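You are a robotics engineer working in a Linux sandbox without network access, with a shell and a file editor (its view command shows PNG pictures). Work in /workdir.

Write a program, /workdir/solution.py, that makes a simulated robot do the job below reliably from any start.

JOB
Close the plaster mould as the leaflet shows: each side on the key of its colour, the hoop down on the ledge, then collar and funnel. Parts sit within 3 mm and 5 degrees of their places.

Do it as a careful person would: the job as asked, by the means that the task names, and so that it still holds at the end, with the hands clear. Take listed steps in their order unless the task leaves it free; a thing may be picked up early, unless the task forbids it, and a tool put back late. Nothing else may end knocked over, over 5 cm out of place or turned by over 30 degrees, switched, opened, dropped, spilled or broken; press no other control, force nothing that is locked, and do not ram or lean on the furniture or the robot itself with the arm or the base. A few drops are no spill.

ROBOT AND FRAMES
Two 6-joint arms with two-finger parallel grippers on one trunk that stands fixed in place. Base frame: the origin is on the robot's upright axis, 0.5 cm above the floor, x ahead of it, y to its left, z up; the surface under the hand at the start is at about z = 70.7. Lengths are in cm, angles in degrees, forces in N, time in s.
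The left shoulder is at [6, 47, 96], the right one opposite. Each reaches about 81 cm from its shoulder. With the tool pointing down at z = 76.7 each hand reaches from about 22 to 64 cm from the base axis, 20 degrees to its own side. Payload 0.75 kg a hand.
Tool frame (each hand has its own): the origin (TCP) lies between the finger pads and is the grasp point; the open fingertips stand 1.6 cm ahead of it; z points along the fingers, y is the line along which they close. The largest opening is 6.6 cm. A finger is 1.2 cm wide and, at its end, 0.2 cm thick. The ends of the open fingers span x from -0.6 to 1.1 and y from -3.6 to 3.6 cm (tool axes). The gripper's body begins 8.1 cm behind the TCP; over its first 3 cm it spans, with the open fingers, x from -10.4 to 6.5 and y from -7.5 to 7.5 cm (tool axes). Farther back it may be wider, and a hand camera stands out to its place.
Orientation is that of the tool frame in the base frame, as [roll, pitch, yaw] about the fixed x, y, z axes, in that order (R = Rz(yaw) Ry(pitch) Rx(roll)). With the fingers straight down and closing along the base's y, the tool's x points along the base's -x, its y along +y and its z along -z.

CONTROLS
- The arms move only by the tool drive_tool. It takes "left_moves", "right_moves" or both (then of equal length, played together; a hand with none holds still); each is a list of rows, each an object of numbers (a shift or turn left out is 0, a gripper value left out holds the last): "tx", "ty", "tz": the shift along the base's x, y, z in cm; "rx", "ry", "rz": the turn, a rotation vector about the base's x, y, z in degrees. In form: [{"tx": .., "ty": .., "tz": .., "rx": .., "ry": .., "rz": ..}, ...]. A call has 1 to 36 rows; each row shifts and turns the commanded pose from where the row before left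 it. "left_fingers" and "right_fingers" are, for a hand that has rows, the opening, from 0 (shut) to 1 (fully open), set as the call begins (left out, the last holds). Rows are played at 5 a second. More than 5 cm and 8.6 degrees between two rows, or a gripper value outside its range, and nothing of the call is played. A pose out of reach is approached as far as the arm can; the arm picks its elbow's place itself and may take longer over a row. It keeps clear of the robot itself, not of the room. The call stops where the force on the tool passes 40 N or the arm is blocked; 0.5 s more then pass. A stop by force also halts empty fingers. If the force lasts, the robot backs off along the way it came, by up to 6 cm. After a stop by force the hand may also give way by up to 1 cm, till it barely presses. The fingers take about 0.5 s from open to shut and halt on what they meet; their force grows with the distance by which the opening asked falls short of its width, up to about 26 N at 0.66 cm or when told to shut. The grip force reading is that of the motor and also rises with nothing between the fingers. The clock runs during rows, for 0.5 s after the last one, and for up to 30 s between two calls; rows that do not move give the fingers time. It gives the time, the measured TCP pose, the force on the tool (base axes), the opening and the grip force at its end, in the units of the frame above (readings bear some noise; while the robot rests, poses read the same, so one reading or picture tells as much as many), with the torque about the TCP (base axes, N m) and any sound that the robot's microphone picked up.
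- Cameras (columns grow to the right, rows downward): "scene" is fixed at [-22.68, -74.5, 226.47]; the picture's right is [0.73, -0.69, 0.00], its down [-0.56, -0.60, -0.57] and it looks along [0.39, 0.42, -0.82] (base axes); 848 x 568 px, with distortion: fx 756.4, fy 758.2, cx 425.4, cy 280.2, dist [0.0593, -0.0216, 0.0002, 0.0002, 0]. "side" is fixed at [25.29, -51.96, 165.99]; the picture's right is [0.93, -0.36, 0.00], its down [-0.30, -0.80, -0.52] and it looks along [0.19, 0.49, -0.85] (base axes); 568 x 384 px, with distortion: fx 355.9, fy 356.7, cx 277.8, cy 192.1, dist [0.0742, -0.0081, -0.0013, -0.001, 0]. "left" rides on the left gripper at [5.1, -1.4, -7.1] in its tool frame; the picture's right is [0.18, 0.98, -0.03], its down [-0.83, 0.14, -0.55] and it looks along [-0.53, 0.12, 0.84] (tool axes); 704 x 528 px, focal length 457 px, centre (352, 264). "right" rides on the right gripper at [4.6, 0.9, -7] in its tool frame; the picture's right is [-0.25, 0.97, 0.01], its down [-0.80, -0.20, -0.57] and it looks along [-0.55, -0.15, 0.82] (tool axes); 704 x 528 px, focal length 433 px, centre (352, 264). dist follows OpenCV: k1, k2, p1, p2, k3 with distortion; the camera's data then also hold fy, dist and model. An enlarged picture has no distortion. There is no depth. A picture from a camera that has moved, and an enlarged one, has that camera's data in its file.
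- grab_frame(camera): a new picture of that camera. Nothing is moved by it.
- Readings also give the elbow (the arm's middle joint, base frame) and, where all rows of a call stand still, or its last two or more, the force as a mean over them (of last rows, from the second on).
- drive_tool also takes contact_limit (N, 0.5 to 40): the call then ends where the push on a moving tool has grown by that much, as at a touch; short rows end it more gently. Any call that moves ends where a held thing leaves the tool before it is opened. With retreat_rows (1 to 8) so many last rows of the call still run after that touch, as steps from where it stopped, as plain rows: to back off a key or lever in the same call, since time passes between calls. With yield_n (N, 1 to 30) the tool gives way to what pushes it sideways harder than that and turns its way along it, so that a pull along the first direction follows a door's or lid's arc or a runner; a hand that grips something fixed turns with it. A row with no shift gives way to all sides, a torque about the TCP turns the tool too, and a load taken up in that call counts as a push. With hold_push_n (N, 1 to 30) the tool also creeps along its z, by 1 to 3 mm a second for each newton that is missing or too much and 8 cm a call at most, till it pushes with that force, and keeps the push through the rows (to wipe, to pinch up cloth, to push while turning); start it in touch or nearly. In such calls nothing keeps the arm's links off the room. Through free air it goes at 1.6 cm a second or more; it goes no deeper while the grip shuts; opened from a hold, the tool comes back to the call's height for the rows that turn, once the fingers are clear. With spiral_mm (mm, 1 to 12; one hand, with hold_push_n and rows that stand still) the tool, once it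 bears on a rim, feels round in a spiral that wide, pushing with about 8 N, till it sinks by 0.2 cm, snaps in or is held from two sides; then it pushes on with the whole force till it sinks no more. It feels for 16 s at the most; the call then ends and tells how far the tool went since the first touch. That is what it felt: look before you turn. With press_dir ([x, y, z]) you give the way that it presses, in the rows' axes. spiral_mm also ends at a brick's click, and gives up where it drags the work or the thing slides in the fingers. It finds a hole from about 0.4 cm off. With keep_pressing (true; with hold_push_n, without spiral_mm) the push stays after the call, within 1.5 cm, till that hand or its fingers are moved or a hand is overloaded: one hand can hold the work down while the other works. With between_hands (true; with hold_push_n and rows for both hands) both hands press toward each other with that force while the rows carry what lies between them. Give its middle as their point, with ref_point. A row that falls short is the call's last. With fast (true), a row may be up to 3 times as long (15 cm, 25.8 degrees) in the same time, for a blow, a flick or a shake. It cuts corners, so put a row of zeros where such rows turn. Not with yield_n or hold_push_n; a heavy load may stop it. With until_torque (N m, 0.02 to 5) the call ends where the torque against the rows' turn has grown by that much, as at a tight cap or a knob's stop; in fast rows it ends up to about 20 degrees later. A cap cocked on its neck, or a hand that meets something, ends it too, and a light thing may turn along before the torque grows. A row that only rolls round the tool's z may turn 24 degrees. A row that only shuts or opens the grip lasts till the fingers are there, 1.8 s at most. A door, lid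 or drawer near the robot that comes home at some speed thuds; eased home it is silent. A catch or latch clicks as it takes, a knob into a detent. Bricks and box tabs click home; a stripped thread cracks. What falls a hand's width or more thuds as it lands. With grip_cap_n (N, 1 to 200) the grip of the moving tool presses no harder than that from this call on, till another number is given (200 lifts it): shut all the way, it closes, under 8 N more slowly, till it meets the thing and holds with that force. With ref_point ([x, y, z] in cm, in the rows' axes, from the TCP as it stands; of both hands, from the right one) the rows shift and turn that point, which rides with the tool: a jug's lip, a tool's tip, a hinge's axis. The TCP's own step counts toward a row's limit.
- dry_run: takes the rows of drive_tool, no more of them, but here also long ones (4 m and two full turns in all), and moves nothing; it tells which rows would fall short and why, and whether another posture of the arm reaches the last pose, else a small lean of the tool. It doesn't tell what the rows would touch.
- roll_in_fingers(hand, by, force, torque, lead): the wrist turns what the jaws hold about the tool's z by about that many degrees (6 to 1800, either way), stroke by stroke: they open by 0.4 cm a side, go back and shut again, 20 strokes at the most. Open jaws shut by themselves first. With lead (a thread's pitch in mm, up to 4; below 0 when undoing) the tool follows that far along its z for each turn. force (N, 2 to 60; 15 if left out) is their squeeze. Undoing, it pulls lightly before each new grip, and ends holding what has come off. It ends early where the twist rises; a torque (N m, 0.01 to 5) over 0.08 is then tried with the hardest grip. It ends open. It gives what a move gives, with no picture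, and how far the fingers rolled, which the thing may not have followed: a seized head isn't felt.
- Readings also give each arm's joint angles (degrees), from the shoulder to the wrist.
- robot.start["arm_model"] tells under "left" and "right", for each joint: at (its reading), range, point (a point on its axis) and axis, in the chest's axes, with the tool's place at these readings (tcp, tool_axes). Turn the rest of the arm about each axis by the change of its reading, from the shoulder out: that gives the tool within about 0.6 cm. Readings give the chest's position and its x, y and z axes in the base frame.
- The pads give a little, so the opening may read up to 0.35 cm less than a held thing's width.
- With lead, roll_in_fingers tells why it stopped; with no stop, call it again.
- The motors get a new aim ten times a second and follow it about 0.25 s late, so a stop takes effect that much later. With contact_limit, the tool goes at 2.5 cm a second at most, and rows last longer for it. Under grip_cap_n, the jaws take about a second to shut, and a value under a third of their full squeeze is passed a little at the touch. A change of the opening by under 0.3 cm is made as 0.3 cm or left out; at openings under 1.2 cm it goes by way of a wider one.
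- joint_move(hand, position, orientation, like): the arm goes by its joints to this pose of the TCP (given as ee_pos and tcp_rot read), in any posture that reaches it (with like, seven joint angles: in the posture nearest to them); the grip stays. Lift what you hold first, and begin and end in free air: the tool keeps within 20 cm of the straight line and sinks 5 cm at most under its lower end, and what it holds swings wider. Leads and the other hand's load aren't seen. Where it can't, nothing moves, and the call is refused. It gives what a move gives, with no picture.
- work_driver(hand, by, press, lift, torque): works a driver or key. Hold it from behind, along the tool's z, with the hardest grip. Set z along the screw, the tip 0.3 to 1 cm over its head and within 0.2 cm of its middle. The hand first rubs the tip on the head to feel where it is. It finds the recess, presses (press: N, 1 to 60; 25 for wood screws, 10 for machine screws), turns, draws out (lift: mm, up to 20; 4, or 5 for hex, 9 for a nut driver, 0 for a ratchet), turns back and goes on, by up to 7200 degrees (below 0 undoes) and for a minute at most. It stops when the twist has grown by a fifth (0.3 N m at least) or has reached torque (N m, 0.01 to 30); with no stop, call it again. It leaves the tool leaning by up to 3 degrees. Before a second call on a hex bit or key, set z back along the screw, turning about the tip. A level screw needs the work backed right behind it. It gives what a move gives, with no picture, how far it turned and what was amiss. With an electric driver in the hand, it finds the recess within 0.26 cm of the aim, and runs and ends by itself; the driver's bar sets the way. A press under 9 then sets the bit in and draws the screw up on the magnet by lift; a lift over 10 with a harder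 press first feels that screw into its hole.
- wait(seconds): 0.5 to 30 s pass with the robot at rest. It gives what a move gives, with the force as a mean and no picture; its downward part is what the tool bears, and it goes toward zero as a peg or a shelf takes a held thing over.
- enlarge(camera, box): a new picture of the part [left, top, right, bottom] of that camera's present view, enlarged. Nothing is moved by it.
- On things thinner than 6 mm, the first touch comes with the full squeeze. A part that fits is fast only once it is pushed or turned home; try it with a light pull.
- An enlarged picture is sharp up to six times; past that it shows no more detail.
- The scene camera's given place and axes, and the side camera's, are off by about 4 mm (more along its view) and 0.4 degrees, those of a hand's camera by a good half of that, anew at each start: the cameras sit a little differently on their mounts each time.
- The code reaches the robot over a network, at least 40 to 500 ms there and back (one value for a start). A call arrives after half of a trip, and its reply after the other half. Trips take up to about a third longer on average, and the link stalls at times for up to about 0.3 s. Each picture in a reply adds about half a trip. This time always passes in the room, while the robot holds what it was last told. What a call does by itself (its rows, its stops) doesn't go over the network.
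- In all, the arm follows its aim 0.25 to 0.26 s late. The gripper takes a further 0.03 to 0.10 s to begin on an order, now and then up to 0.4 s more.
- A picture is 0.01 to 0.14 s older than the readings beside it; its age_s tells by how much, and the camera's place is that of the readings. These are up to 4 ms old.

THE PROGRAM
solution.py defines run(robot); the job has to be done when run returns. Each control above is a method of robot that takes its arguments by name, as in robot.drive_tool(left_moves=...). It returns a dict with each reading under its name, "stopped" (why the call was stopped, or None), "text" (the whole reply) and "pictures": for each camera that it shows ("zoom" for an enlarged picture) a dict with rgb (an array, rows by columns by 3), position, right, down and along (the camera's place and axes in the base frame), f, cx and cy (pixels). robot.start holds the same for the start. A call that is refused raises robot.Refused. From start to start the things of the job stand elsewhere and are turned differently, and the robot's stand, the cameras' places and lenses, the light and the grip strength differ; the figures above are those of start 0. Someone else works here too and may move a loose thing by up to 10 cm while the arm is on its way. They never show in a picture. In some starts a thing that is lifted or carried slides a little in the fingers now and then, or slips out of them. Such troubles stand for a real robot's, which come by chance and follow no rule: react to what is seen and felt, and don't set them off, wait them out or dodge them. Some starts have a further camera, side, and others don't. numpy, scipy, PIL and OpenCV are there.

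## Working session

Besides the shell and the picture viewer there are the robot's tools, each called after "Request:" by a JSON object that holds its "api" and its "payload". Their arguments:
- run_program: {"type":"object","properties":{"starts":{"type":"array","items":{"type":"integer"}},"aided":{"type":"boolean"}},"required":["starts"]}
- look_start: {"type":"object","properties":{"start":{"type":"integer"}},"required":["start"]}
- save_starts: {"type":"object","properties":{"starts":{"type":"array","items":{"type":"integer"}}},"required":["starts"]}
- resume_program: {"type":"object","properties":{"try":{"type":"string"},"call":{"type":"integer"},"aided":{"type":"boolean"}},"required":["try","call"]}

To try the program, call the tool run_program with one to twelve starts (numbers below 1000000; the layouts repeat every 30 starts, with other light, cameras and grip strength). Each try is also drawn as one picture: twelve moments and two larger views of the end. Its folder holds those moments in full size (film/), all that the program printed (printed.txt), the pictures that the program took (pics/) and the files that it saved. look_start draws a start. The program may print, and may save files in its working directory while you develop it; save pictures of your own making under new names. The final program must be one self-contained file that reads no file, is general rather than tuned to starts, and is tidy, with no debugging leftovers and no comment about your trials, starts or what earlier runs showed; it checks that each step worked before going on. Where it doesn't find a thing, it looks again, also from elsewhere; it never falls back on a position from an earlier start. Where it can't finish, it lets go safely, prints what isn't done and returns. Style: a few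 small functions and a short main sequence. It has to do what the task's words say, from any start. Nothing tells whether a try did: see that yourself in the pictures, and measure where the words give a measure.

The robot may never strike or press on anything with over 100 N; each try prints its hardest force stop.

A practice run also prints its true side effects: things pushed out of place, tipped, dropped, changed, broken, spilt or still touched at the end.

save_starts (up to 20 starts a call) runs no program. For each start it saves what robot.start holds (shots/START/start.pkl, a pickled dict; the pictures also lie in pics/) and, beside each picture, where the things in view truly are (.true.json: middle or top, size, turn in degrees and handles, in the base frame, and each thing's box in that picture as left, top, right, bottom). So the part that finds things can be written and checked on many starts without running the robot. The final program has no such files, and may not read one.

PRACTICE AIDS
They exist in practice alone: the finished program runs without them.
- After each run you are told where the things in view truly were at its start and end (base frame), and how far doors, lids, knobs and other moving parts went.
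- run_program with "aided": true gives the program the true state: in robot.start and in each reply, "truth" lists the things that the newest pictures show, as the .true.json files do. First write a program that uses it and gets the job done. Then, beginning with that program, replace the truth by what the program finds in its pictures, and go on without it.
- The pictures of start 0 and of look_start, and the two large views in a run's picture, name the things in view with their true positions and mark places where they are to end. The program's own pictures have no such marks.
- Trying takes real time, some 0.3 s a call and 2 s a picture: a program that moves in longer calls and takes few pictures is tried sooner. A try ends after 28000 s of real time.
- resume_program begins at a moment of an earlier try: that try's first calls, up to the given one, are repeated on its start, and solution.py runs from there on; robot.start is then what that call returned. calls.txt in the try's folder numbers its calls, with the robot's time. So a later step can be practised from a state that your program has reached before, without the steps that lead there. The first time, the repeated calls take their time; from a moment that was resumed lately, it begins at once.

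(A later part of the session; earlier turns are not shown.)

```bash
cd /workdir && ls -R runs/003_start0; cat runs/003_start0/calls.txt; head -c 3000 runs/003_start0/printed.txt
```

```text
runs/003_start0:
calls.txt
film
film.png
pics
printed.txt
solution.py

runs/003_start0/film:
00_0s.png
01_0s.png
02_0s.png
03_0s.png
04_0s.png
05_0s.png
06_3s.png
07_3s.png
08_3s.png
09_3s.png
10_3s.png
11_3s.png

runs/003_start0/pics:
000_left.json
000_left.png
000_right.json
000_right.png
000_scene.json
000_scene.png
000_side.json
000_side.png
001_zoom.json
001_zoom.png
002_zoom.json
002_zoom.png
003_zoom.json
003_zoom.png
004_zoom.json
004_zoom.png
005_zoom.json
005_zoom.png
006_zoom.json
006_zoom.png
1 0.2 s enlarge
2 0.6 s enlarge
3 1.1 s enlarge
4 1.6 s enlarge
5 2.1 s enlarge
6 2.5 s enlarge
[{'name': 'red-striped mould side', 'centre': [56.6, -14.1, 75.8], 'size': [4.0, 8.4, 8.0], 'yaw': 78.0, 'tilt': 0, 'foot_top_z': [71.8, 79.8]}, {'name': 'blue-striped mould side', 'centre': [58.5, 18.4, 75.8], 'size': [4.0, 8.4, 8.0], 'yaw': -84.0, 'tilt': 0, 'foot_top_z': [71.8, 79.8]}, {'name': 'green-striped mould side', 'centre': [42.0, 15.0, 75.8], 'size': [4.0, 8.4, 8.0], 'yaw': -174.0, 'tilt': 0, 'foot_top_z': [71.8, 79.8]}, {'name': 'black-striped mould side', 'centre': [40.7, -21.6, 75.8], 'size': [4.0, 8.4, 8.0], 'yaw': -125.0, 'tilt': 0, 'foot_top_z': [71.8, 79.8]}, {'name': 'mould hoop', 'centre': [49.4, 34.4, 72.6], 'size': [12.0, 16.6, 1.7], 'yaw': 62.0, 'tilt': 0, 'foot_top_z': [71.8, 73.5]}, {'name': 'mould collar', 'centre': [59.1, -34.7, 73.0], 'size': [10.6, 10.6, 2.5], 'yaw': 176.0, 'tilt': 0, 'foot_top_z': [71.8, 74.3]}, {'name': 'slip funnel', 'centre': [44.7, -36.4, 74.5], 'size': [9.0, 9.0, 5.5], 'yaw': 60.0, 'tilt': 0, 'foot_top_z': [71.8, 77.2]}, {'name': 'mould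 foot', 'centre': [53.5, 1.7, 73.4], 'size': [13.9, 13.9, 3.2], 'yaw': -91.0, 'tilt': 0, 'foot_top_z': [71.8, 75.0]}, {'name': 'grey project board', 'centre': [53.5, 1.7, 71.2], 'size': [79.7, 25.9, 1.1], 'yaw': -91.0, 'tilt': 0, 'foot_top_z': [70.7, 71.8]}]
['Refused', 'start']
{'position': array([-22.68, -74.5 , 226.47]), 'right': array([ 0.7276, -0.686 ,  0.    ]), 'down': array([-0.5619, -0.596 , -0.5737]), 'along': array([ 0.3936,  0.4174, -0.8191]), 'f': 2229.4, 'cx': 175.4, 'cy': 542.8, 'age_s': 0.023, 'rgb': (572, 848, 3)} dict_keys(['stopped', 'text', '2.95 times; it has an f, cx and cy of its own', 'truth', 'pictures'])
2.95 times; it has an f, cx and cy of its own
{'position': array([-22.68, -74.5 , 226.47]), 'right': array([ 0.7276, -0.686 ,  0.    ]), 'down': array([-0.5619, -0.596 , -0.5737]), 'along': array([ 0.3936,  0.4174, -0.8191]), 'f': 4840.0, 'cx': 75.2, 'cy': 1146.5, 'age_s': 0.021, 'rgb': (572, 848, 3)} dict_keys(['stopped', 'text', '6.40 times; it has an f, cx and cy of its own', 'truth', 'pictures'])
6.40 times; it has an f, cx and cy of its own
{'position': array([-22.68, -74.5 , 226.47]), 'right': array([ 0.7276, -0.686 ,  0.    ]), 'down': array([-0.5619, -0.596 , -0.5737]), 'along': array([ 0.3936,  0.4174, -0.8191]), 'f': 4827.0, 'cx': -368.8, 'cy': 890.4, 'age_s': 0.026, 'rgb': (572, 848, 3)} dict_keys(['stopped', 'text', '6.38 times; it has an f, cx and cy of its own', 'truth', 'pictures'])
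6.38 times; it has an f, cx and cy of its own
{'position': array([-22.68, -74.5 , 226.47]), 'right': array([ 0.7276, -0.686 ,  0.    ]), 'down': array([-0.5619, -0.596 , -0.5737]), 'along': array([ 0.3936,  0.4174, -0.8191]), 'f': 4822.7, 'cx': 139.8, 'cy': 763.4, 'age_s': 0.028, 'rgb': (572, 848, 3)} dict_keys(['stopped', 'text', '6.38 times; it has an f, cx and cy of its own', 'truth', 'pictures'])
6.38 times; it has an f, cx and cy of its own
{'position': array([-22.68, -74.5 , 226.47]), 'right': array([ 0.7276, -0.686 ,  0.    ]), 'down': a
```

View /workdir/runs/003_start0/film.png

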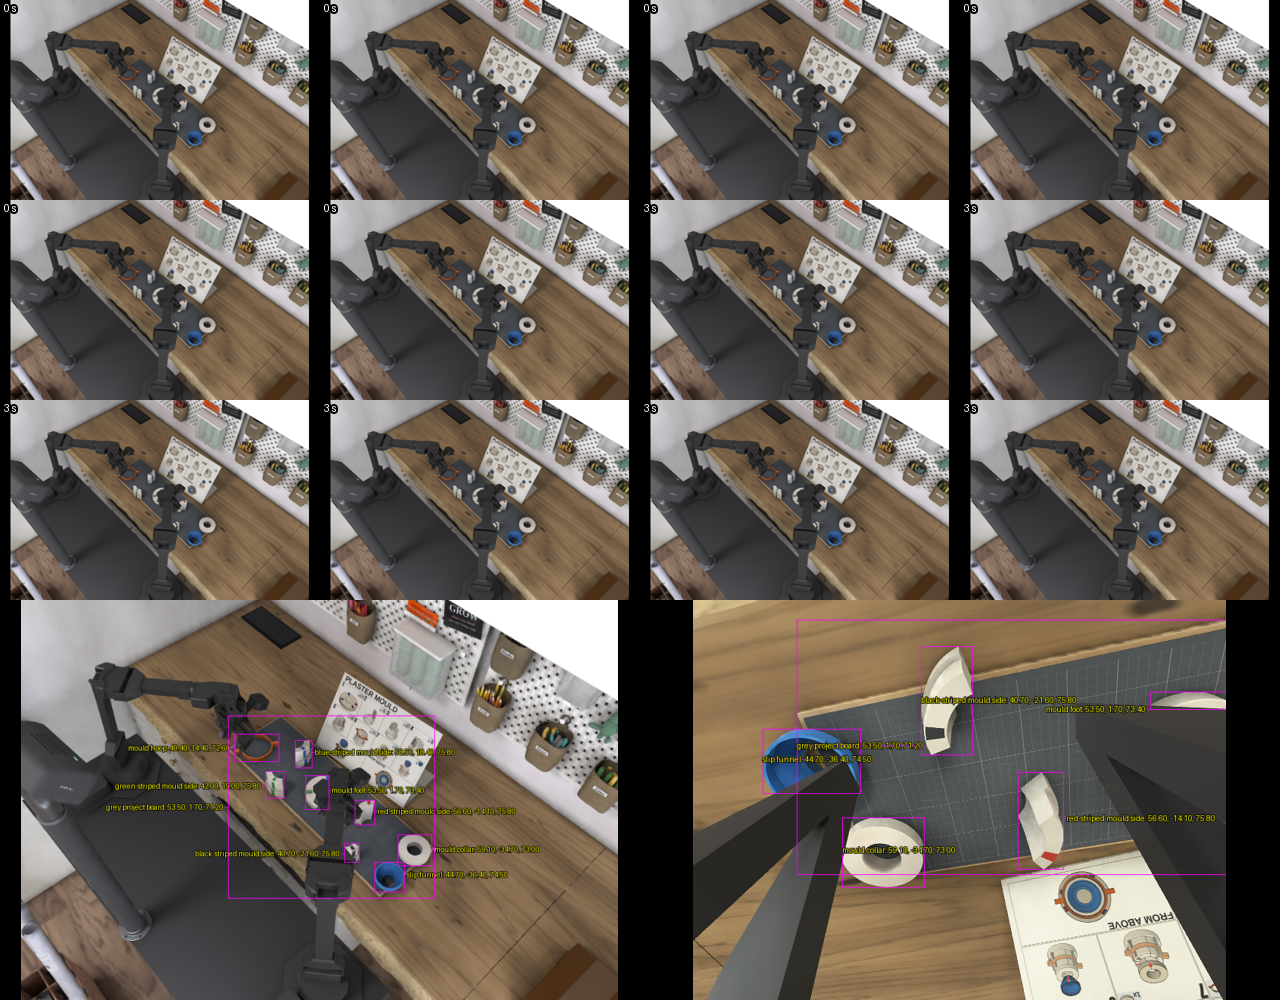

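View /workdir/runs/003_start0/pics/001_zoom.png

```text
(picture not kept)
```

View /workdir/runs/003_start0/pics/002_zoom.png

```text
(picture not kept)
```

View /workdir/runs/003_start0/pics/003_zoom.png

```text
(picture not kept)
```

```bash
cd /workdir && cat > solution.py <<'E'
import pickle, numpy as np, cv2
def proj(p,X):
    R=np.array([p['right'],p['down'],p['along']]); q=R@(np.array(X)-p['position'])
    x,y=q[:2]/q[2]; r2=x*x+y*y; d=p.get('dist',np.zeros(5)); k=1+d[0]*r2+d[1]*r2*r2
    return np.array([p['f']*x*k+p['cx'],p.get('fy',p['f'])*y*k+p['cy']]),q[2]
def run(robot):
    s=robot.start
    out=[]
    T={t['name']:t for t in s['truth']}
    f=T['mould foot']
    tg=[(t['name'],t['centre'],max(t['size'])*0.72) for t in s['truth'] if 'size' in t and 'board' not in t['name'] and 'leaf' not in t['name']]
    tg.append(('leaflet',np.array(f['centre'])+[25,-4,8],24))
    for cam in ('scene','side'):
        if cam not in s['pictures']: continue
        p=s['pictures'][cam]; H,W=p['rgb'].shape[:2]
        for n,c,r in tg:
            uv,z=proj(p,c); h=r*p['f']/z
            box=[int(max(0,uv[0]-h)),int(max(0,uv[1]-h)),int(min(W,uv[0]+h)),int(min(H,uv[1]+h))]
            try:
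                rr=robot.enlarge(camera=cam,box=box)
            except robot.Refused as e:
                print(e); continue
            out.append((cam,n,rr['pictures']['zoom']))
    pickle.dump((s['truth'],out),open('zooms.pkl','wb'))
E
```

```text
(no output)
```

Request:
{"api": "run_program", "payload": {"starts": [1,2,5,21,25], "aided": true}}

```text
start 1: the program ran to its end; ended at 8 s after 18 calls; force stops 0; side effects: none; picture: runs/004_start1/film.png
truly, at the start (base frame, cm): red-striped mould side middle [42.3, -16.5, 76.4], turned -177.0 degrees; blue-striped mould side middle [60.0, 9.5, 76.4], turned -79.0 degrees; green-striped mould side middle [34.5, 12.6, 73.0], turned 17.0 degrees; black-striped mould side middle [59.3, -22.7, 76.4], turned -86.0 degrees; mould hoop middle [59.0, 27.6, 73.0], turned -117.0 degrees; mould collar middle [62.0, -37.5, 73.4], turned 77.0 degrees; slip funnel middle [46.1, -31.4, 75.0], turned -99.0 degrees; mould foot middle [54.5, -5.7, 73.8], turned -89.0 degrees; grey project board middle [54.5, -5.7, 71.5], turned -89.0 degrees
truly, at the end (base frame, cm): red-striped mould side middle [42.3, -16.5, 76.4], turned -177.0 degrees; blue-striped mould side middle [60.0, 9.5, 76.4], turned -79.0 degrees; green-striped mould side middle [34.5, 12.6, 73.0], turned 17.0 degrees; black-striped mould side middle [59.3, -22.7, 76.4], turned -86.0 degrees; mould hoop middle [59.0, 27.6, 73.0], turned -117.0 degrees; mould collar middle [62.0, -37.5, 73.4], turned 77.0 degrees; slip funnel middle [46.1, -31.4, 75.0], turned -99.0 degrees; mould foot middle [54.5, -5.7, 73.8], turned -89.0 degrees; grey project board middle [54.5, -5.7, 71.5], turned -89.0 degrees

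start 2: the program ran to its end; ended at 4 s after 18 calls; force stops 0; side effects: none; picture: runs/004_start2/film.png
truly, at the start (base frame, cm): red-striped mould side middle [48.2, -14.3, 76.2], turned -168.0 degrees; blue-striped mould side middle [47.4, 8.4, 75.9], turned -90.0 degrees; green-striped mould side middle [48.2, 17.5, 75.9], turned 73.0 degrees; black-striped mould side middle [56.6, -16.6, 76.2], turned 177.0 degrees; mould hoop middle [62.1, 36.6, 73.1], turned -79.0 degrees; mould collar middle [63.7, -28.7, 73.5], turned -39.0 degrees; slip funnel middle [46.0, -29.2, 74.9], turned -10.0 degrees; mould foot middle [60.8, 3.7, 73.8], turned -97.0 degrees; grey project board middle [60.8, 3.7, 71.7], turned -97.0 degrees
truly, at the end (base frame, cm): red-striped mould side middle [48.2, -14.3, 76.2], turned -168.0 degrees; blue-striped mould side middle [47.4, 8.4, 75.9], turned -90.0 degrees; green-striped mould side middle [48.2, 17.5, 75.9], turned 73.0 degrees; black-striped mould side middle [56.6, -16.6, 76.2], turned 177.0 degrees; mould hoop middle [62.1, 36.6, 73.1], turned -79.0 degrees; mould collar middle [63.7, -28.7, 73.5], turned -39.0 degrees; slip funnel middle [46.0, -29.2, 74.9], turned -10.0 degrees; mould foot middle [60.8, 3.7, 73.8], turned -97.0 degrees; grey project board middle [60.8, 3.7, 71.7], turned -97.0 degrees

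start 5: the program ran to its end; ended at 9 s after 18 calls; force stops 0; side effects: none; picture: runs/004_start5/film.png
truly, at the start (base frame, cm): red-striped mould side middle [43.4, 13.9, 75.7], turned 6.0 degrees; blue-striped mould side middle [35.1, -2.1, 72.3], turned -172.0 degrees; green-striped mould side middle [45.9, -20.1, 75.7], turned 52.0 degrees; black-striped mould side middle [62.5, -16.3, 75.7], turned 90.0 degrees; mould hoop middle [50.7, 34.5, 72.3], turned 163.0 degrees; mould collar middle [62.4, -35.2, 72.8], turned 151.0 degrees; slip funnel middle [46.1, -35.3, 74.4], turned -79.0 degrees; mould foot middle [53.9, 0.7, 73.2], turned -83.0 degrees; grey project board middle [53.9, 0.7, 70.9], turned -83.0 degrees
truly, at the end (base frame, cm): red-striped mould side middle [43.4, 13.9, 75.7], turned 6.0 degrees; blue-striped mould side middle [35.1, -2.1, 72.3], turned -172.0 degrees; green-striped mould side middle [45.9, -20.1, 75.7], turned 52.0 degrees; black-striped mould side middle [62.5, -16.3, 75.7], turned 90.0 degrees; mould hoop middle [50.7, 34.5, 72.3], turned 163.0 degrees; mould collar middle [62.4, -35.2, 72.8], turned 151.0 degrees; slip funnel middle [46.1, -35.3, 74.4], turned -79.0 degrees; mould foot middle [53.9, 0.7, 73.2], turned -83.0 degrees; grey project board middle [53.9, 0.7, 70.9], turned -83.0 degrees

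start 21: the program ran to its end; ended at 4 s after 18 calls; force stops 0; side effects: none; picture: runs/004_start21/film.png
truly, at the start (base frame, cm): red-striped mould side middle [43.5, -18.9, 75.7], turned -120.0 degrees; blue-striped mould side middle [48.8, -12.7, 75.7], turned -89.0 degrees; green-striped mould side middle [62.9, 17.3, 75.7], turned 72.0 degrees; black-striped mould side middle [49.7, 16.6, 75.7], turned -110.0 degrees; mould hoop middle [55.4, 39.7, 72.1], turned 5.0 degrees; mould collar middle [61.7, -24.1, 72.8], turned 141.0 degrees; slip funnel middle [45.0, -39.0, 74.0], turned -109.0 degrees; mould foot middle [58.0, 1.7, 73.1], turned -96.0 degrees; grey project board middle [58.0, 1.7, 70.8], turned -96.0 degrees; middle desk unit top drawer middle [52.9, 2.7, 59.4], slid to 0.0 (shut 0.0, open 31.3)
truly, at the end (base frame, cm): red-striped mould side middle [43.5, -18.9, 75.7], turned -120.0 degrees; blue-striped mould side middle [48.8, -12.7, 75.7], turned -89.0 degrees; green-striped mould side middle [62.9, 17.3, 75.7], turned 72.0 degrees; black-striped mould side middle [49.7, 16.6, 75.7], turned -110.0 degrees; mould hoop middle [55.4, 39.7, 72.1], turned 5.0 degrees; mould collar middle [61.7, -24.1, 72.8], turned 141.0 degrees; slip funnel middle [45.0, -39.0, 74.0], turned -109.0 degrees; mould foot middle [58.0, 1.7, 73.1], turned -96.0 degrees; grey project board middle [58.0, 1.7, 70.8], turned -96.0 degrees; middle desk unit top drawer middle [52.9, 2.7, 59.4], slid to 0.0 (shut 0.0, open 31.3)
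truly, parts that move: middle desk unit top drawer slides from 0 (shut) to 313 (open) mm: 0 at the start, 0 to 0 on the way, 0 at the end

start 25: the program ran to its end; ended at 2 s after 18 calls; force stops 0; side effects: none; picture: runs/004_start25/film.png
truly, at the start (base frame, cm): red-striped mould side middle [52.0, 14.9, 76.3], turned 118.0 degrees; blue-striped mould side middle [41.2, 13.8, 76.3], turned 162.0 degrees; green-striped mould side middle [36.6, -8.9, 76.3], turned -124.0 degrees; black-striped mould side middle [53.8, -41.7, 73.0], turned -88.0 degrees; mould hoop middle [40.3, 37.7, 73.2], turned -161.0 degrees; mould collar middle [51.6, -21.7, 73.6], turned -176.0 degrees; slip funnel middle [32.8, -32.3, 74.6], turned -85.0 degrees; mould foot middle [47.8, 2.4, 73.9], turned -87.0 degrees; grey project board middle [47.8, 2.4, 71.8], turned -87.0 degrees; middle desk unit top drawer middle [37.2, 2.4, 60.4], slid to 5.5 (shut 0.0, open 31.3); leaflet middle [72.6, -7.6, 84.6], turned -87.0 degrees
truly, at the end (base frame, cm): red-striped mould side middle [52.0, 14.9, 76.3], turned 118.0 degrees; blue-striped mould side middle [41.2, 13.8, 76.3], turned 162.0 degrees; green-striped mould side middle [36.6, -8.9, 76.3], turned -124.0 degrees; black-striped mould side middle [53.8, -41.7, 73.0], turned -88.0 degrees; mould hoop middle [40.3, 37.7, 73.2], turned -161.0 degrees; mould collar middle [51.6, -21.7, 73.6], turned -176.0 degrees; slip funnel middle [32.8, -32.3, 74.6], turned -85.0 degrees; mould foot middle [47.8, 2.4, 73.9], turned -87.0 degrees; grey project board middle [47.8, 2.4, 71.8], turned -87.0 degrees; middle desk unit top drawer middle [37.2, 2.4, 60.4], slid to 5.5 (shut 0.0, open 31.3);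 leaflet middle [72.6, -7.6, 84.6], turned -87.0 degrees
truly, parts that move: middle desk unit top drawer slides from 0 (shut) to 313 (open) mm: 55 at the start, 55 to 55 on the way, 55 at the end
```

```bash
cd /workdir && mkdir -p v dev && cat > dev/mont.py <<'E'
import numpy as np, cv2
def montage(ims,cols,w,name,labels=None):
    h=max(int(w*i.shape[0]/i.shape[1]) for i in ims)
    rows=(len(ims)+cols-1)//cols
    M=np.zeros((rows*h,cols*w,3),np.uint8)
    for k,i in enumerate(ims):
        j=cv2.resize(i,(w,int(w*i.shape[0]/i.shape[1])),interpolation=cv2.INTER_AREA)
        if labels: cv2.putText(j,str(labels[k]),(3,14),0,0.5,(255,255,0),1,cv2.LINE_AA)
        M[k//cols*h:k//cols*h+j.shape[0],k%cols*w:k%cols*w+w]=j
    cv2.imwrite(name,M[...,::-1])
E
python3 -c "
import pickle,sys
sys.path.insert(0,'dev')
from mont import *
T,o=pickle.load(open('runs/004_start1/zooms.pkl','rb'))
montage([p['rgb'][:,140:708] for c,n,p in o if c=='scene'][:8],4,440,'v/a.jpg')
L=[]
for s in (1,2,5,21,25):
    T,o=pickle.load(open(f'runs/004_start{s}/zooms.pkl','rb'))
    L+=[p['rgb'] for c,n,p in o if n=='leaflet' and c=='scene']
montage(L,3,640,'v/b.jpg')
"
```

```text
(no output)
```

View /workdir/v/a.jpg

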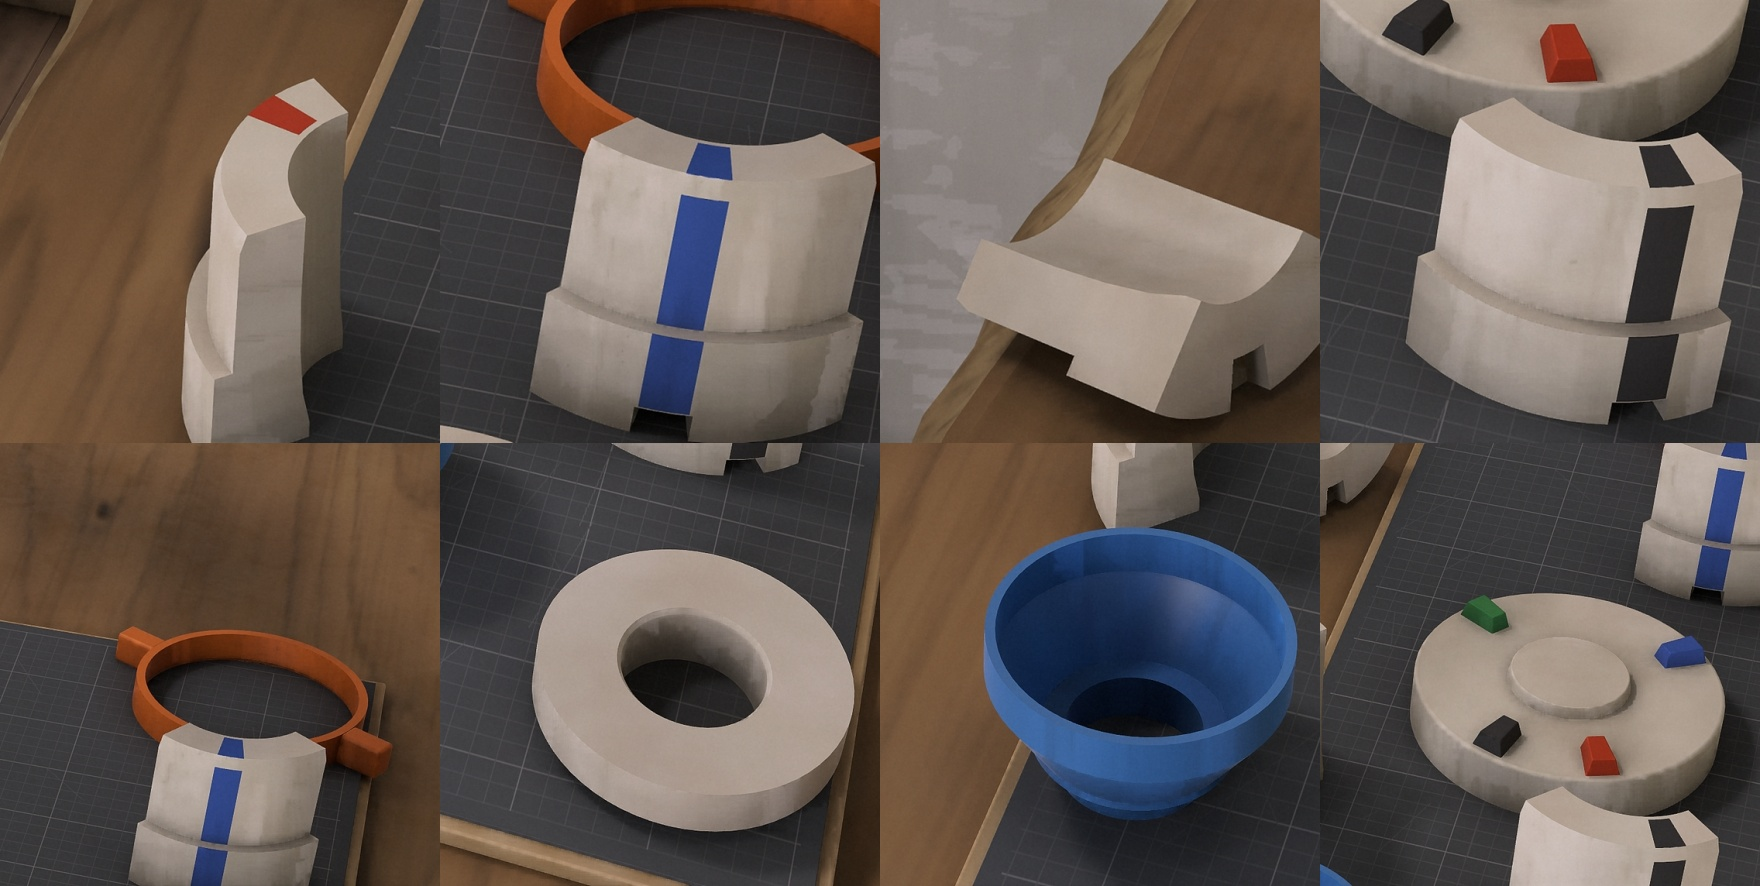

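View /workdir/v/b.jpg

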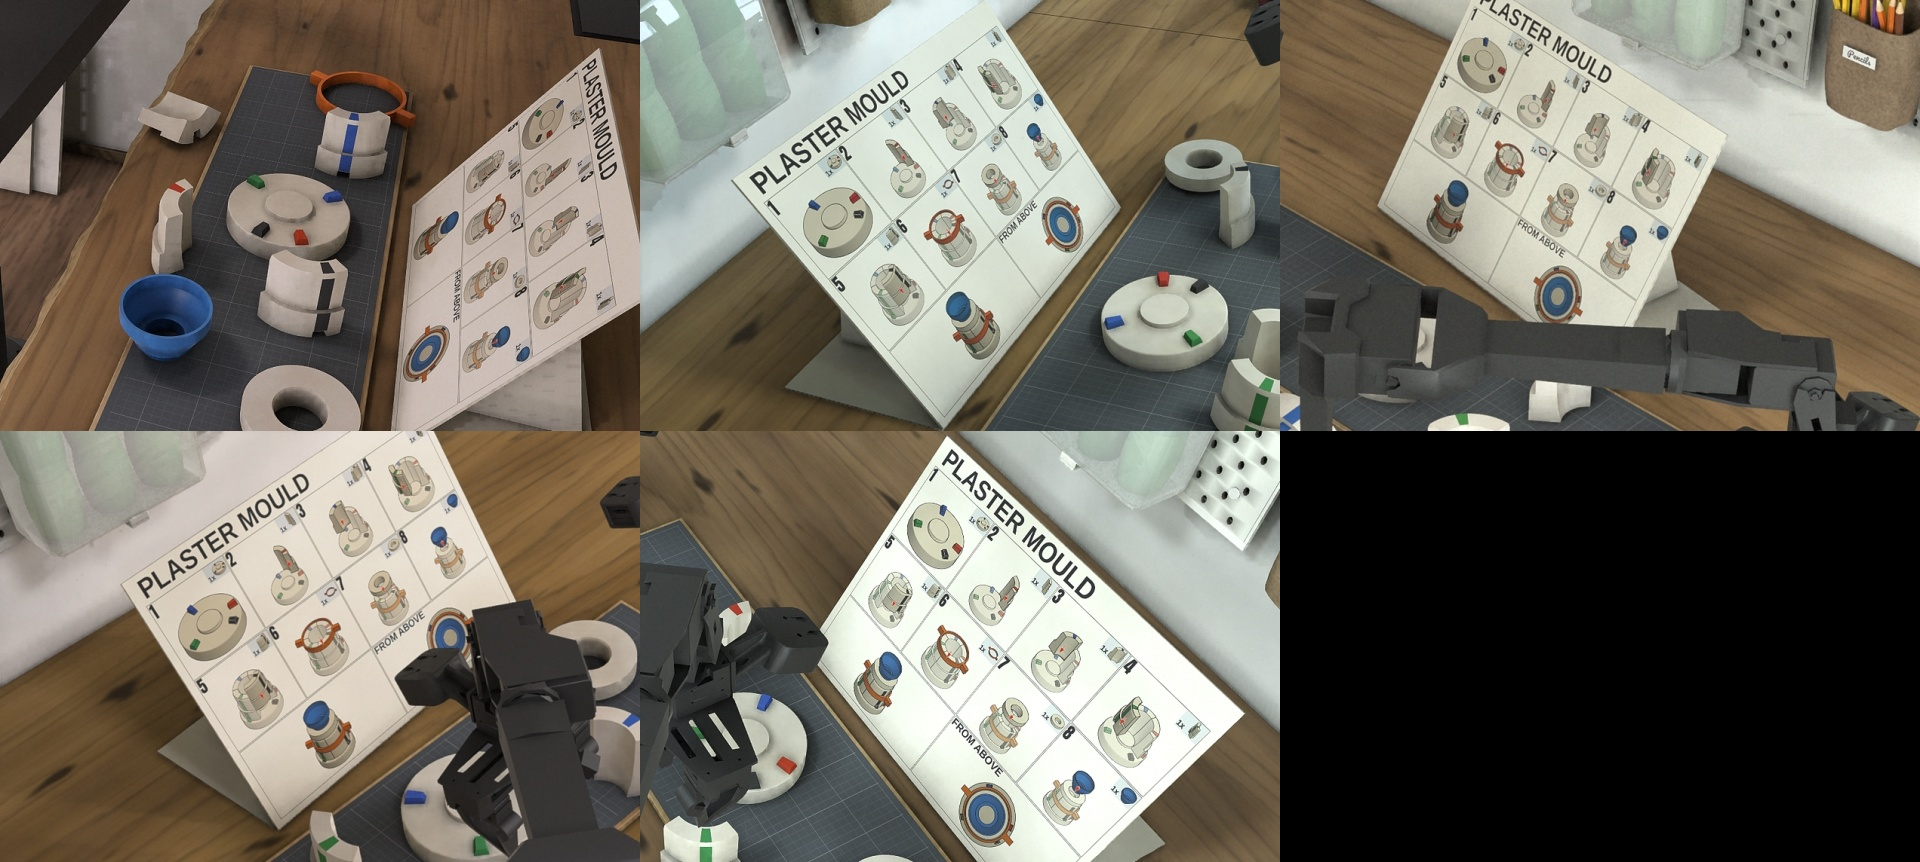

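```bash
cd /workdir && python3 -c "
import pickle,sys
sys.path.insert(0,'dev')
from mont import *
L=[];N=[]
for s,keys in ((2,('blue','green')),(21,('funnel','hoop')),(25,('funnel','black')),(5,('blue','collar'))):
    T,o=pickle.load(open(f'runs/004_start{s}/zooms.pkl','rb'))
    for c,n,p in o:
        if any(k in n for k in keys):
            h,w=p['rgb'].shape[:2]; L.append(p['rgb'][:,(w-h)//2:(w+h)//2]); N.append(f'{s} {c} {n[:12]}')
montage(L,4,400,'v/a.jpg',N)
"
```

```text
(no output)
```

View /workdir/v/a.jpg

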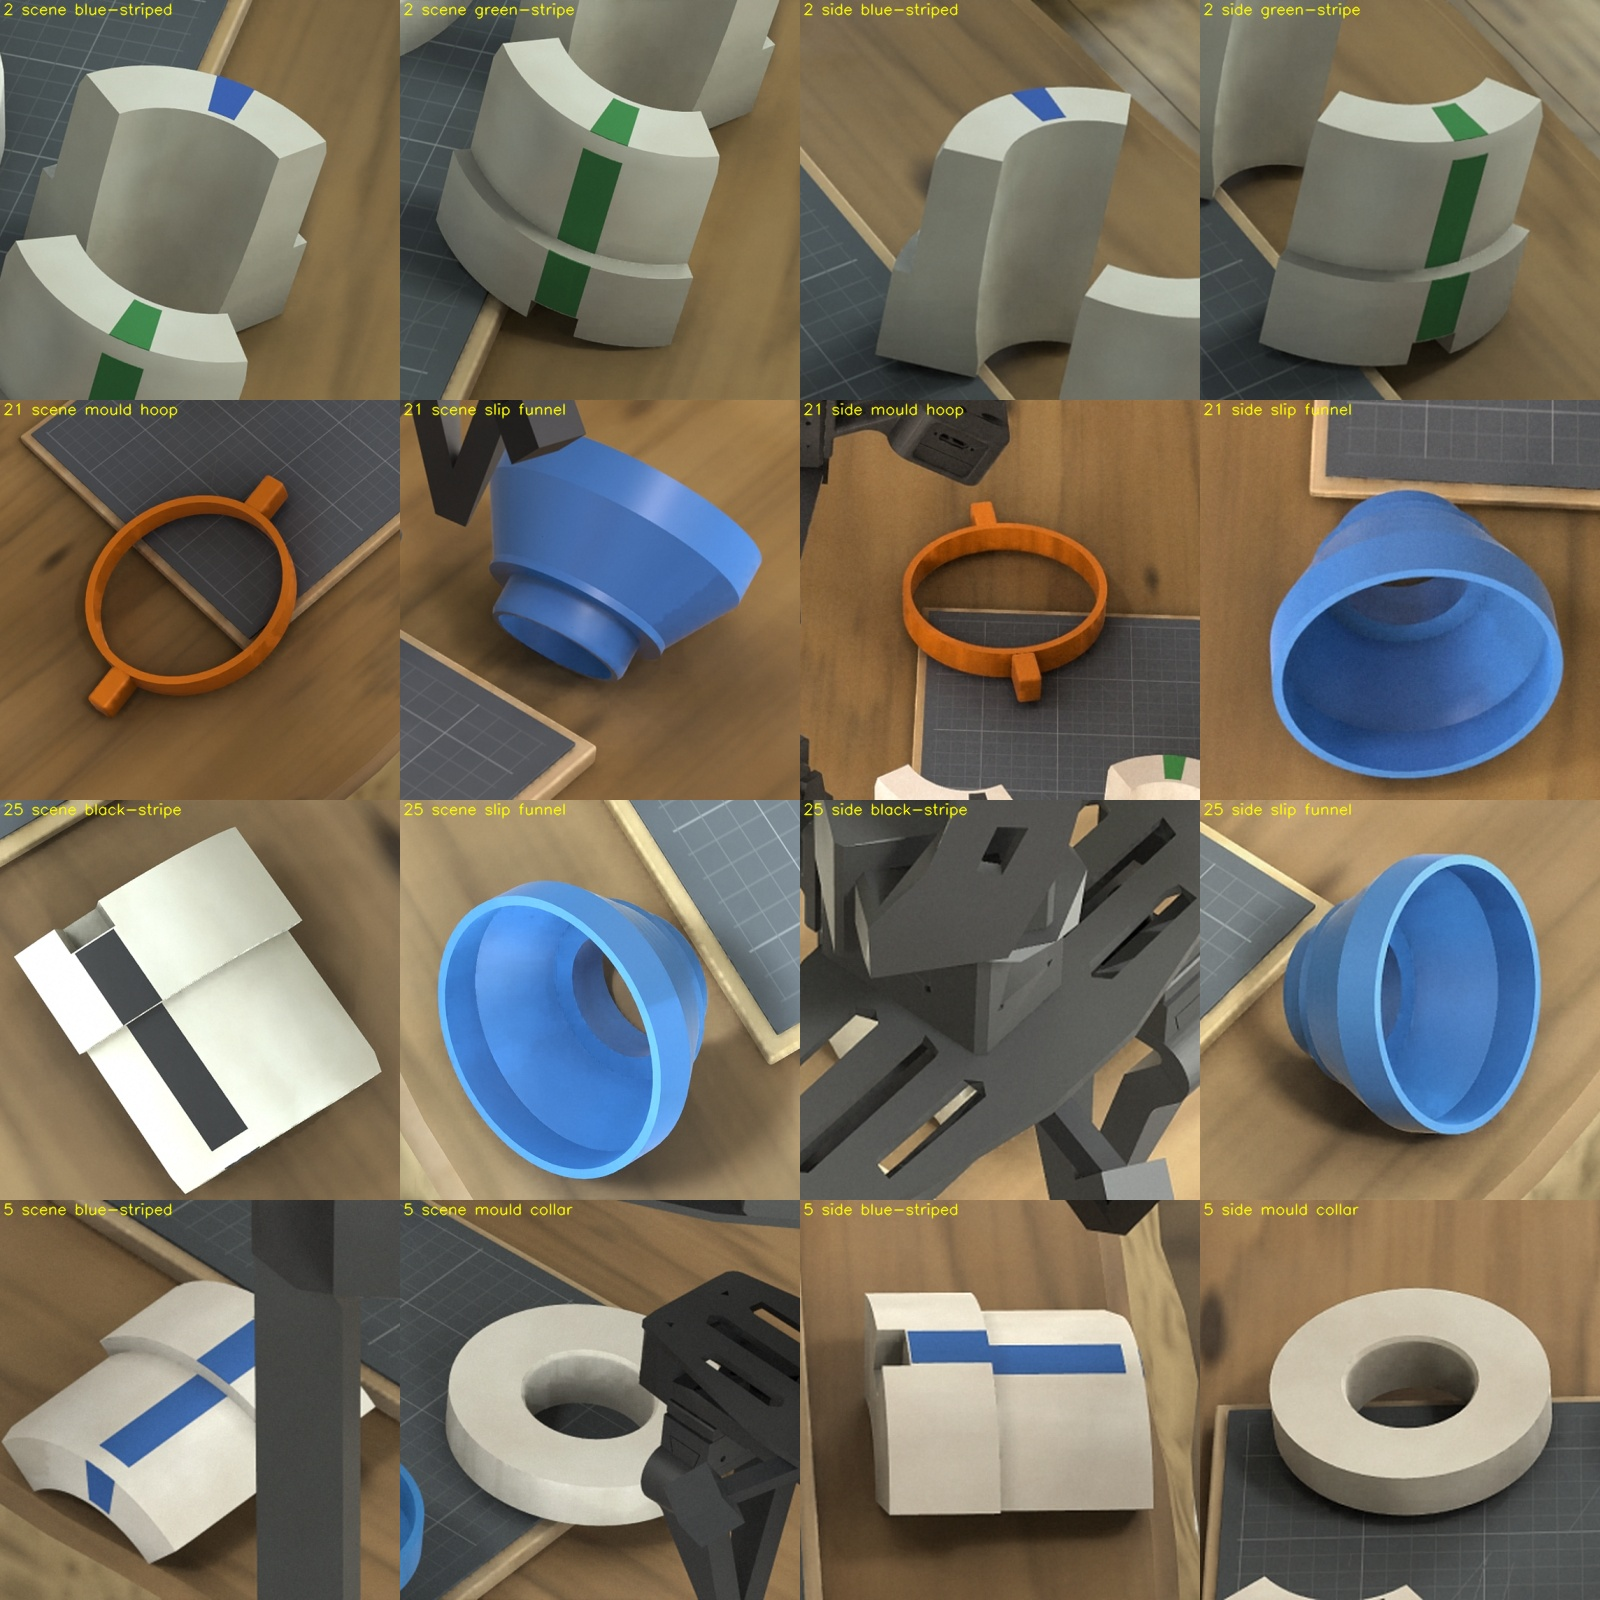

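```bash
cd /workdir && cat > solution.py <<'E'
import pickle, numpy as np, cv2, os, time
def run(robot):
    print(os.getcwd(), os.listdir('.'), os.path.exists('/workdir/dev'), os.cpu_count())
    s=robot.start
    def show(tag,r,h='left'):
        print(tag, r['time'], r[h+'_ee_pos'], r[h+'_tcp_rot'], r[h+'_ft_force'], r[h+'_finger_gap'], r[h+'_gripper_force'], r[h+'_joint angles'], r['stopped'], list(r.get('pictures',{})))
    show('start',s)
    for i in range(3):
        r=robot.drive_tool(left_moves=[{}]); show('zero',r)
    print(r['text'])
    r=robot.drive_tool(left_moves=[{'tx':3,'ty':-2,'tz':-3}]*5); show('move 15,-10,-15',r)
    for i in range(2):
        r=robot.drive_tool(left_moves=[{}]); show('zero',r)
    for ax in ('tx','ty','tz'):
        for d in (0.1,)*8+(-0.1,)*12+(0.4,):
            r=robot.drive_tool(left_moves=[{ax:d}]); show(f'{ax} {d}',r)
    r=robot.dry_run(left_moves=[{'tx':2}]*15); print(r['text']); print(r.keys())
    for g in (0.5,0.3,0,1):
        r=robot.drive_tool(left_moves=[{}],left_fingers=g); show(f'g {g}',r)
        robot.grab_frame(camera='left')
    t=time.time(); a=np.random.rand(2000,2000); a@a; print('cpu',time.time()-t)
E
python3 - <<'E'
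import pickle,os,numpy as np
for s in sorted(int(x) for x in os.listdir('/workdir/shots')):
    st=pickle.load(open(f'/workdir/shots/{s}/start.pkl','rb')); P=st['pictures']
    from scipy.spatial.transform import Rotation as Ro
    o=''
    for h in ('left','right'):
        R=Ro.from_euler('xyz',st[h+'_tcp_rot'],degrees=True).as_matrix()
        o+=f" {np.round(R.T@(P[h]['position']-st[h+'_ee_pos']),1)} {np.round(R.T@P[h]['along'],2)} {P[h]['f']:.0f}" if h=='left' else ''
    print(s,np.round(P['scene']['position']),round(P['scene']['f']),P['scene']['rgb'].shape[1],np.round(P['side']['position']),round(P['side']['f']),np.round(st['left_ee_pos']),np.round(st['right_ee_pos']),o)
E
```

```text
0 [-23. -74. 226.] 756 848 [ 25. -52. 166.] 356 [ 31.  17. 104.] [ 37. -20.  99.]  [ 5.  -1.4 -7. ] [-0.54  0.12  0.84] 457
1 [  65. -101.  147.] 731 848 [ -15. -117.  167.] 512 [ 33.  12. 103.] [ 31. -73.  97.]  [ 4.8 -1.  -6.8] [-0.56  0.15  0.81] 395
2 [ 36.  84. 143.] 607 848 [ 95.  70. 144.] 457 [ 37.  20. 104.] [ 33. -13. 101.]  [ 4.8 -1.2 -6.9] [-0.62  0.11  0.78] 401
3 [  9. -83. 162.] 548 848 [ -19. -132.  212.] 527 [ 33.  12. 104.] [ 33. -71.  97.]  [ 4.9 -1.8 -7.4] [-0.65  0.11  0.75] 458
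4 [  -2. -100.  172.] 772 848 [ 71.  55. 149.] 351 [ 34.   7. 100.] [ 36. -21. 103.]  [ 5.3 -1.2 -7.2] [-0.56  0.08  0.83] 409
5 [ -75. -155.  229.] 779 848 [ 39.  90. 189.] 411 [ 34.  11. 101.] [ 32. -72. 105.]  [ 4.7 -1.5 -7.1] [-0.61  0.21  0.76] 459
6 [ 27.  66. 146.] 564 848 [ 63. -63. 146.] 404 [ 33.  12. 104.] [ 36. -21. 104.]  [ 4.9 -1.6 -7.2] [-0.59  0.14  0.79] 437
7 [ 33. -98. 145.] 772 848 [-26.  40. 146.] 463 [ 38.  31. 100.] [ 36. -66.  97.]  [ 4.7 -2.  -6.8] [-0.57  0.12  0.81] 467
8 [ -1.  71. 187.] 764 848 [ 29. -66. 161.] 432 [34. 11. 98.] [ 35. -23. 107.]  [ 4.8 -0.8 -6.9] [-0.53  0.14  0.84] 476
9 [ -5. -70. 188.] 779 848 [ 57. -69. 152.] 368 [ 37.  19. 101.] [ 37. -20. 100.]  [ 4.7 -0.7 -6.9] [-0.59  0.2   0.78] 399
10 [-43. -71. 153.] 779 848 [ 11.  76. 136.] 485 [ 36.  21. 103.] [ 33. -12. 104.]  [ 4.9 -1.7 -7.2] [-0.56  0.2   0.8 ] 411
11 [ 10. -69. 168.] 493 848 [ -18. -112.  223.] 522 [ 31.  18. 107.] [ 36. -67.  98.]  [ 4.9 -1.  -7.3] [-0.58  0.21  0.79] 394
12 [  26. -103.  151.] 764 848 [  11. -181.  194.] 517 [ 39.  27. 104.] [ 34.  -7. 102.]  [ 4.8 -2.  -7.1] [-0.58  0.14  0.8 ] 442
13 [-16. -43. 152.] 779 848 [ 66.  60. 152.] 430 [ 34.   8. 100.] [ 36. -22. 107.]  [ 5.5 -1.4 -7.3] [-0.57  0.17  0.8 ] 431
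14 [   0. -102.  151.] 764 848 [ 11.  76. 134.] 512 [ 33.  12. 103.] [ 39. -13.  97.]  [ 4.9 -1.1 -7.2] [-0.63  0.19  0.75] 447
15 [  24. -103.  169.] 772 848 [   4. -172.  223.] 517 [ 40.  24. 101.] [ 33. -13. 103.]  [ 5.  -0.8 -7.2] [-0.5   0.2   0.84] 423
16 [ 33. -47. 166.] 554 848 [-15. -69. 227.] 507 [38. 16. 97.] [ 33. -11.  98.]  [ 4.6 -1.4 -7.2] [-0.52  0.13  0.84] 434
17 [ 26. -82. 168.] 691 848 [ -34. -110.  220.] 512 [ 35.  23. 101.] [ 35. -69. 101.]  [ 4.7 -1.2 -7.4] [-0.62  0.17  0.77] 452
18 [-42. -90. 205.] 779 848 [  51. -165.  233.] 527 [40. 20. 98.] [ 38. -17.  98.]  [ 5.  -2.  -6.9] [-0.53  0.12  0.84] 433
19 [ 31.  68. 153.] 512 848 [  7.  21. 208.] 517 [ 34.  11. 103.] [ 43. -25. 100.]  [ 4.6 -1.7 -7.1] [-0.62  0.23  0.75] 404
20 [ 19.  91. 162.] 531 848 [ 44. -96. 185.] 411 [41. 77. 99.] [ 33. -13. 104.]  [ 4.9 -2.  -7.4] [-0.51  0.12  0.85] 428
21 [ -8.  72. 185.] 779 848 [ 42. -55. 165.] 336 [39. 14. 96.] [ 39. -13.  97.]  [ 5.1 -1.9 -7.1] [-0.52  0.14  0.84] 446
22 [  -4. -115.  210.] 772 848 [-13.  42. 156.] 451 [ 33.  13. 104.] [ 42. -27. 101.]  [ 5.2 -2.  -7.3] [-0.59  0.12  0.8 ] 397
23 [ 16.  75. 138.] 603 848 [  7. -55. 167.] 444 [ 35.   5. 103.] [ 48. -36.  96.]  [ 5.1 -1.4 -6.9] [-0.6   0.22  0.77] 409
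24 [ 24. -59. 160.] 533 848 [   6. -122.  200.] 538 [ 33.  11. 100.] [ 32. -15. 105.]  [ 5.  -1.1 -7.3] [-0.6   0.15  0.78] 430
25 [ 14. -55. 169.] 696 848 [-20.  55. 199.] 512 [ 32.  14. 102.] [ 32. -14. 100.]  [ 4.8 -1.1 -7.3] [-0.52  0.1   0.85] 452
26 [  2.  52. 203.] 756 848 [ 30.  72. 141.] 376 [ 34.  10. 101.] [ 31. -73. 104.]  [ 5.4 -1.4 -7.4] [-0.51  0.2   0.84] 409
27 [  2. -71. 192.] 756 848 [ 49.  72. 193.] 463 [ 34.  11. 100.] [ 37. -19. 101.]  [ 4.5 -1.5 -7. ] [-0.6   0.13  0.79] 451
28 [ -4.  71. 162.] 658 848 [ 17. -59. 162.] 417 [ 34.  70. 104.] [ 39. -15.  96.]  [ 4.9 -1.  -7.3] [-0.52  0.18  0.84] 458
29 [ 29.  78. 140.] 651 848 [ 30. -85. 140.] 468 [ 32.  15. 105.] [ 34.  -9. 103.]  [ 4.6 -2.  -6.9] [-0.61  0.22  0.76] 383
30 [ 21. -73. 145.] 638 848 [   4. -131.  188.] 517 [ 32.  15. 105.] [ 33. -13. 104.]  [ 4.6 -1.  -7.1] [-0.57  0.1   0.81] 435
31 [  3. -77. 136.] 779 848 [ -13. -106.  215.] 517 [ 32.  14. 101.] [ 46. -29.  97.]  [ 5.4 -1.5 -7.3] [-0.52  0.14  0.85] 407
32 [ 33.  76. 153.] 639 848 [ -2. -77. 176.] 507 [ 33.  13. 101.] [ 39. -13.  97.]  [ 5.  -1.6 -7.4] [-0.62  0.17  0.76] 427
33 [ -6.  97. 192.] 772 848 [ 61.  89. 167.] 422 [32. 72. 99.] [ 39. -15.  97.]  [ 4.5 -1.4 -7.3] [-0.58  0.22  0.78] 383
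34 [ 12. -86. 138.] 686 848 [ -59. -116.  176.] 522 [40. 10. 96.] [ 35. -23. 101.]  [ 5.2 -1.9 -7.4] [-0.62  0.17  0.77] 393
35 [ -1. -57. 175.] 589 848 [  3.  35. 175.] 517 [39. 14. 96.] [ 32. -72.  98.]  [ 4.7 -1.  -6.8] [-0.57  0.18  0.8 ] 433
36 [-11. -50. 184.] 769 848 [-23.  75. 211.] 517 [41. 77. 95.] [ 32. -72.  99.]  [ 5.  -1.1 -6.9] [-0.59  0.23  0.77] 381
37 [ 16. -82. 170.] 803 848 [ 78. -54. 147.] 381 [ 36.  28. 104.] [ 28.  -5. 107.]  [ 4.6 -1.8 -7. ] [-0.57  0.14  0.81] 398
38 [-11.  60. 190.] 772 848 [ 49.  58. 163.] 401 [ 34.   9. 102.] [ 41. -20.  97.]  [ 4.4 -1.6 -7. ] [-0.61  0.21  0.77] 381
61 [ 94.  55. 144.] 610 848 [  0. -81. 159.] 366 [38. 17. 97.] [ 31. -74.  99.]  [ 5.  -2.  -7.3] [-0.52  0.08  0.85] 462
```

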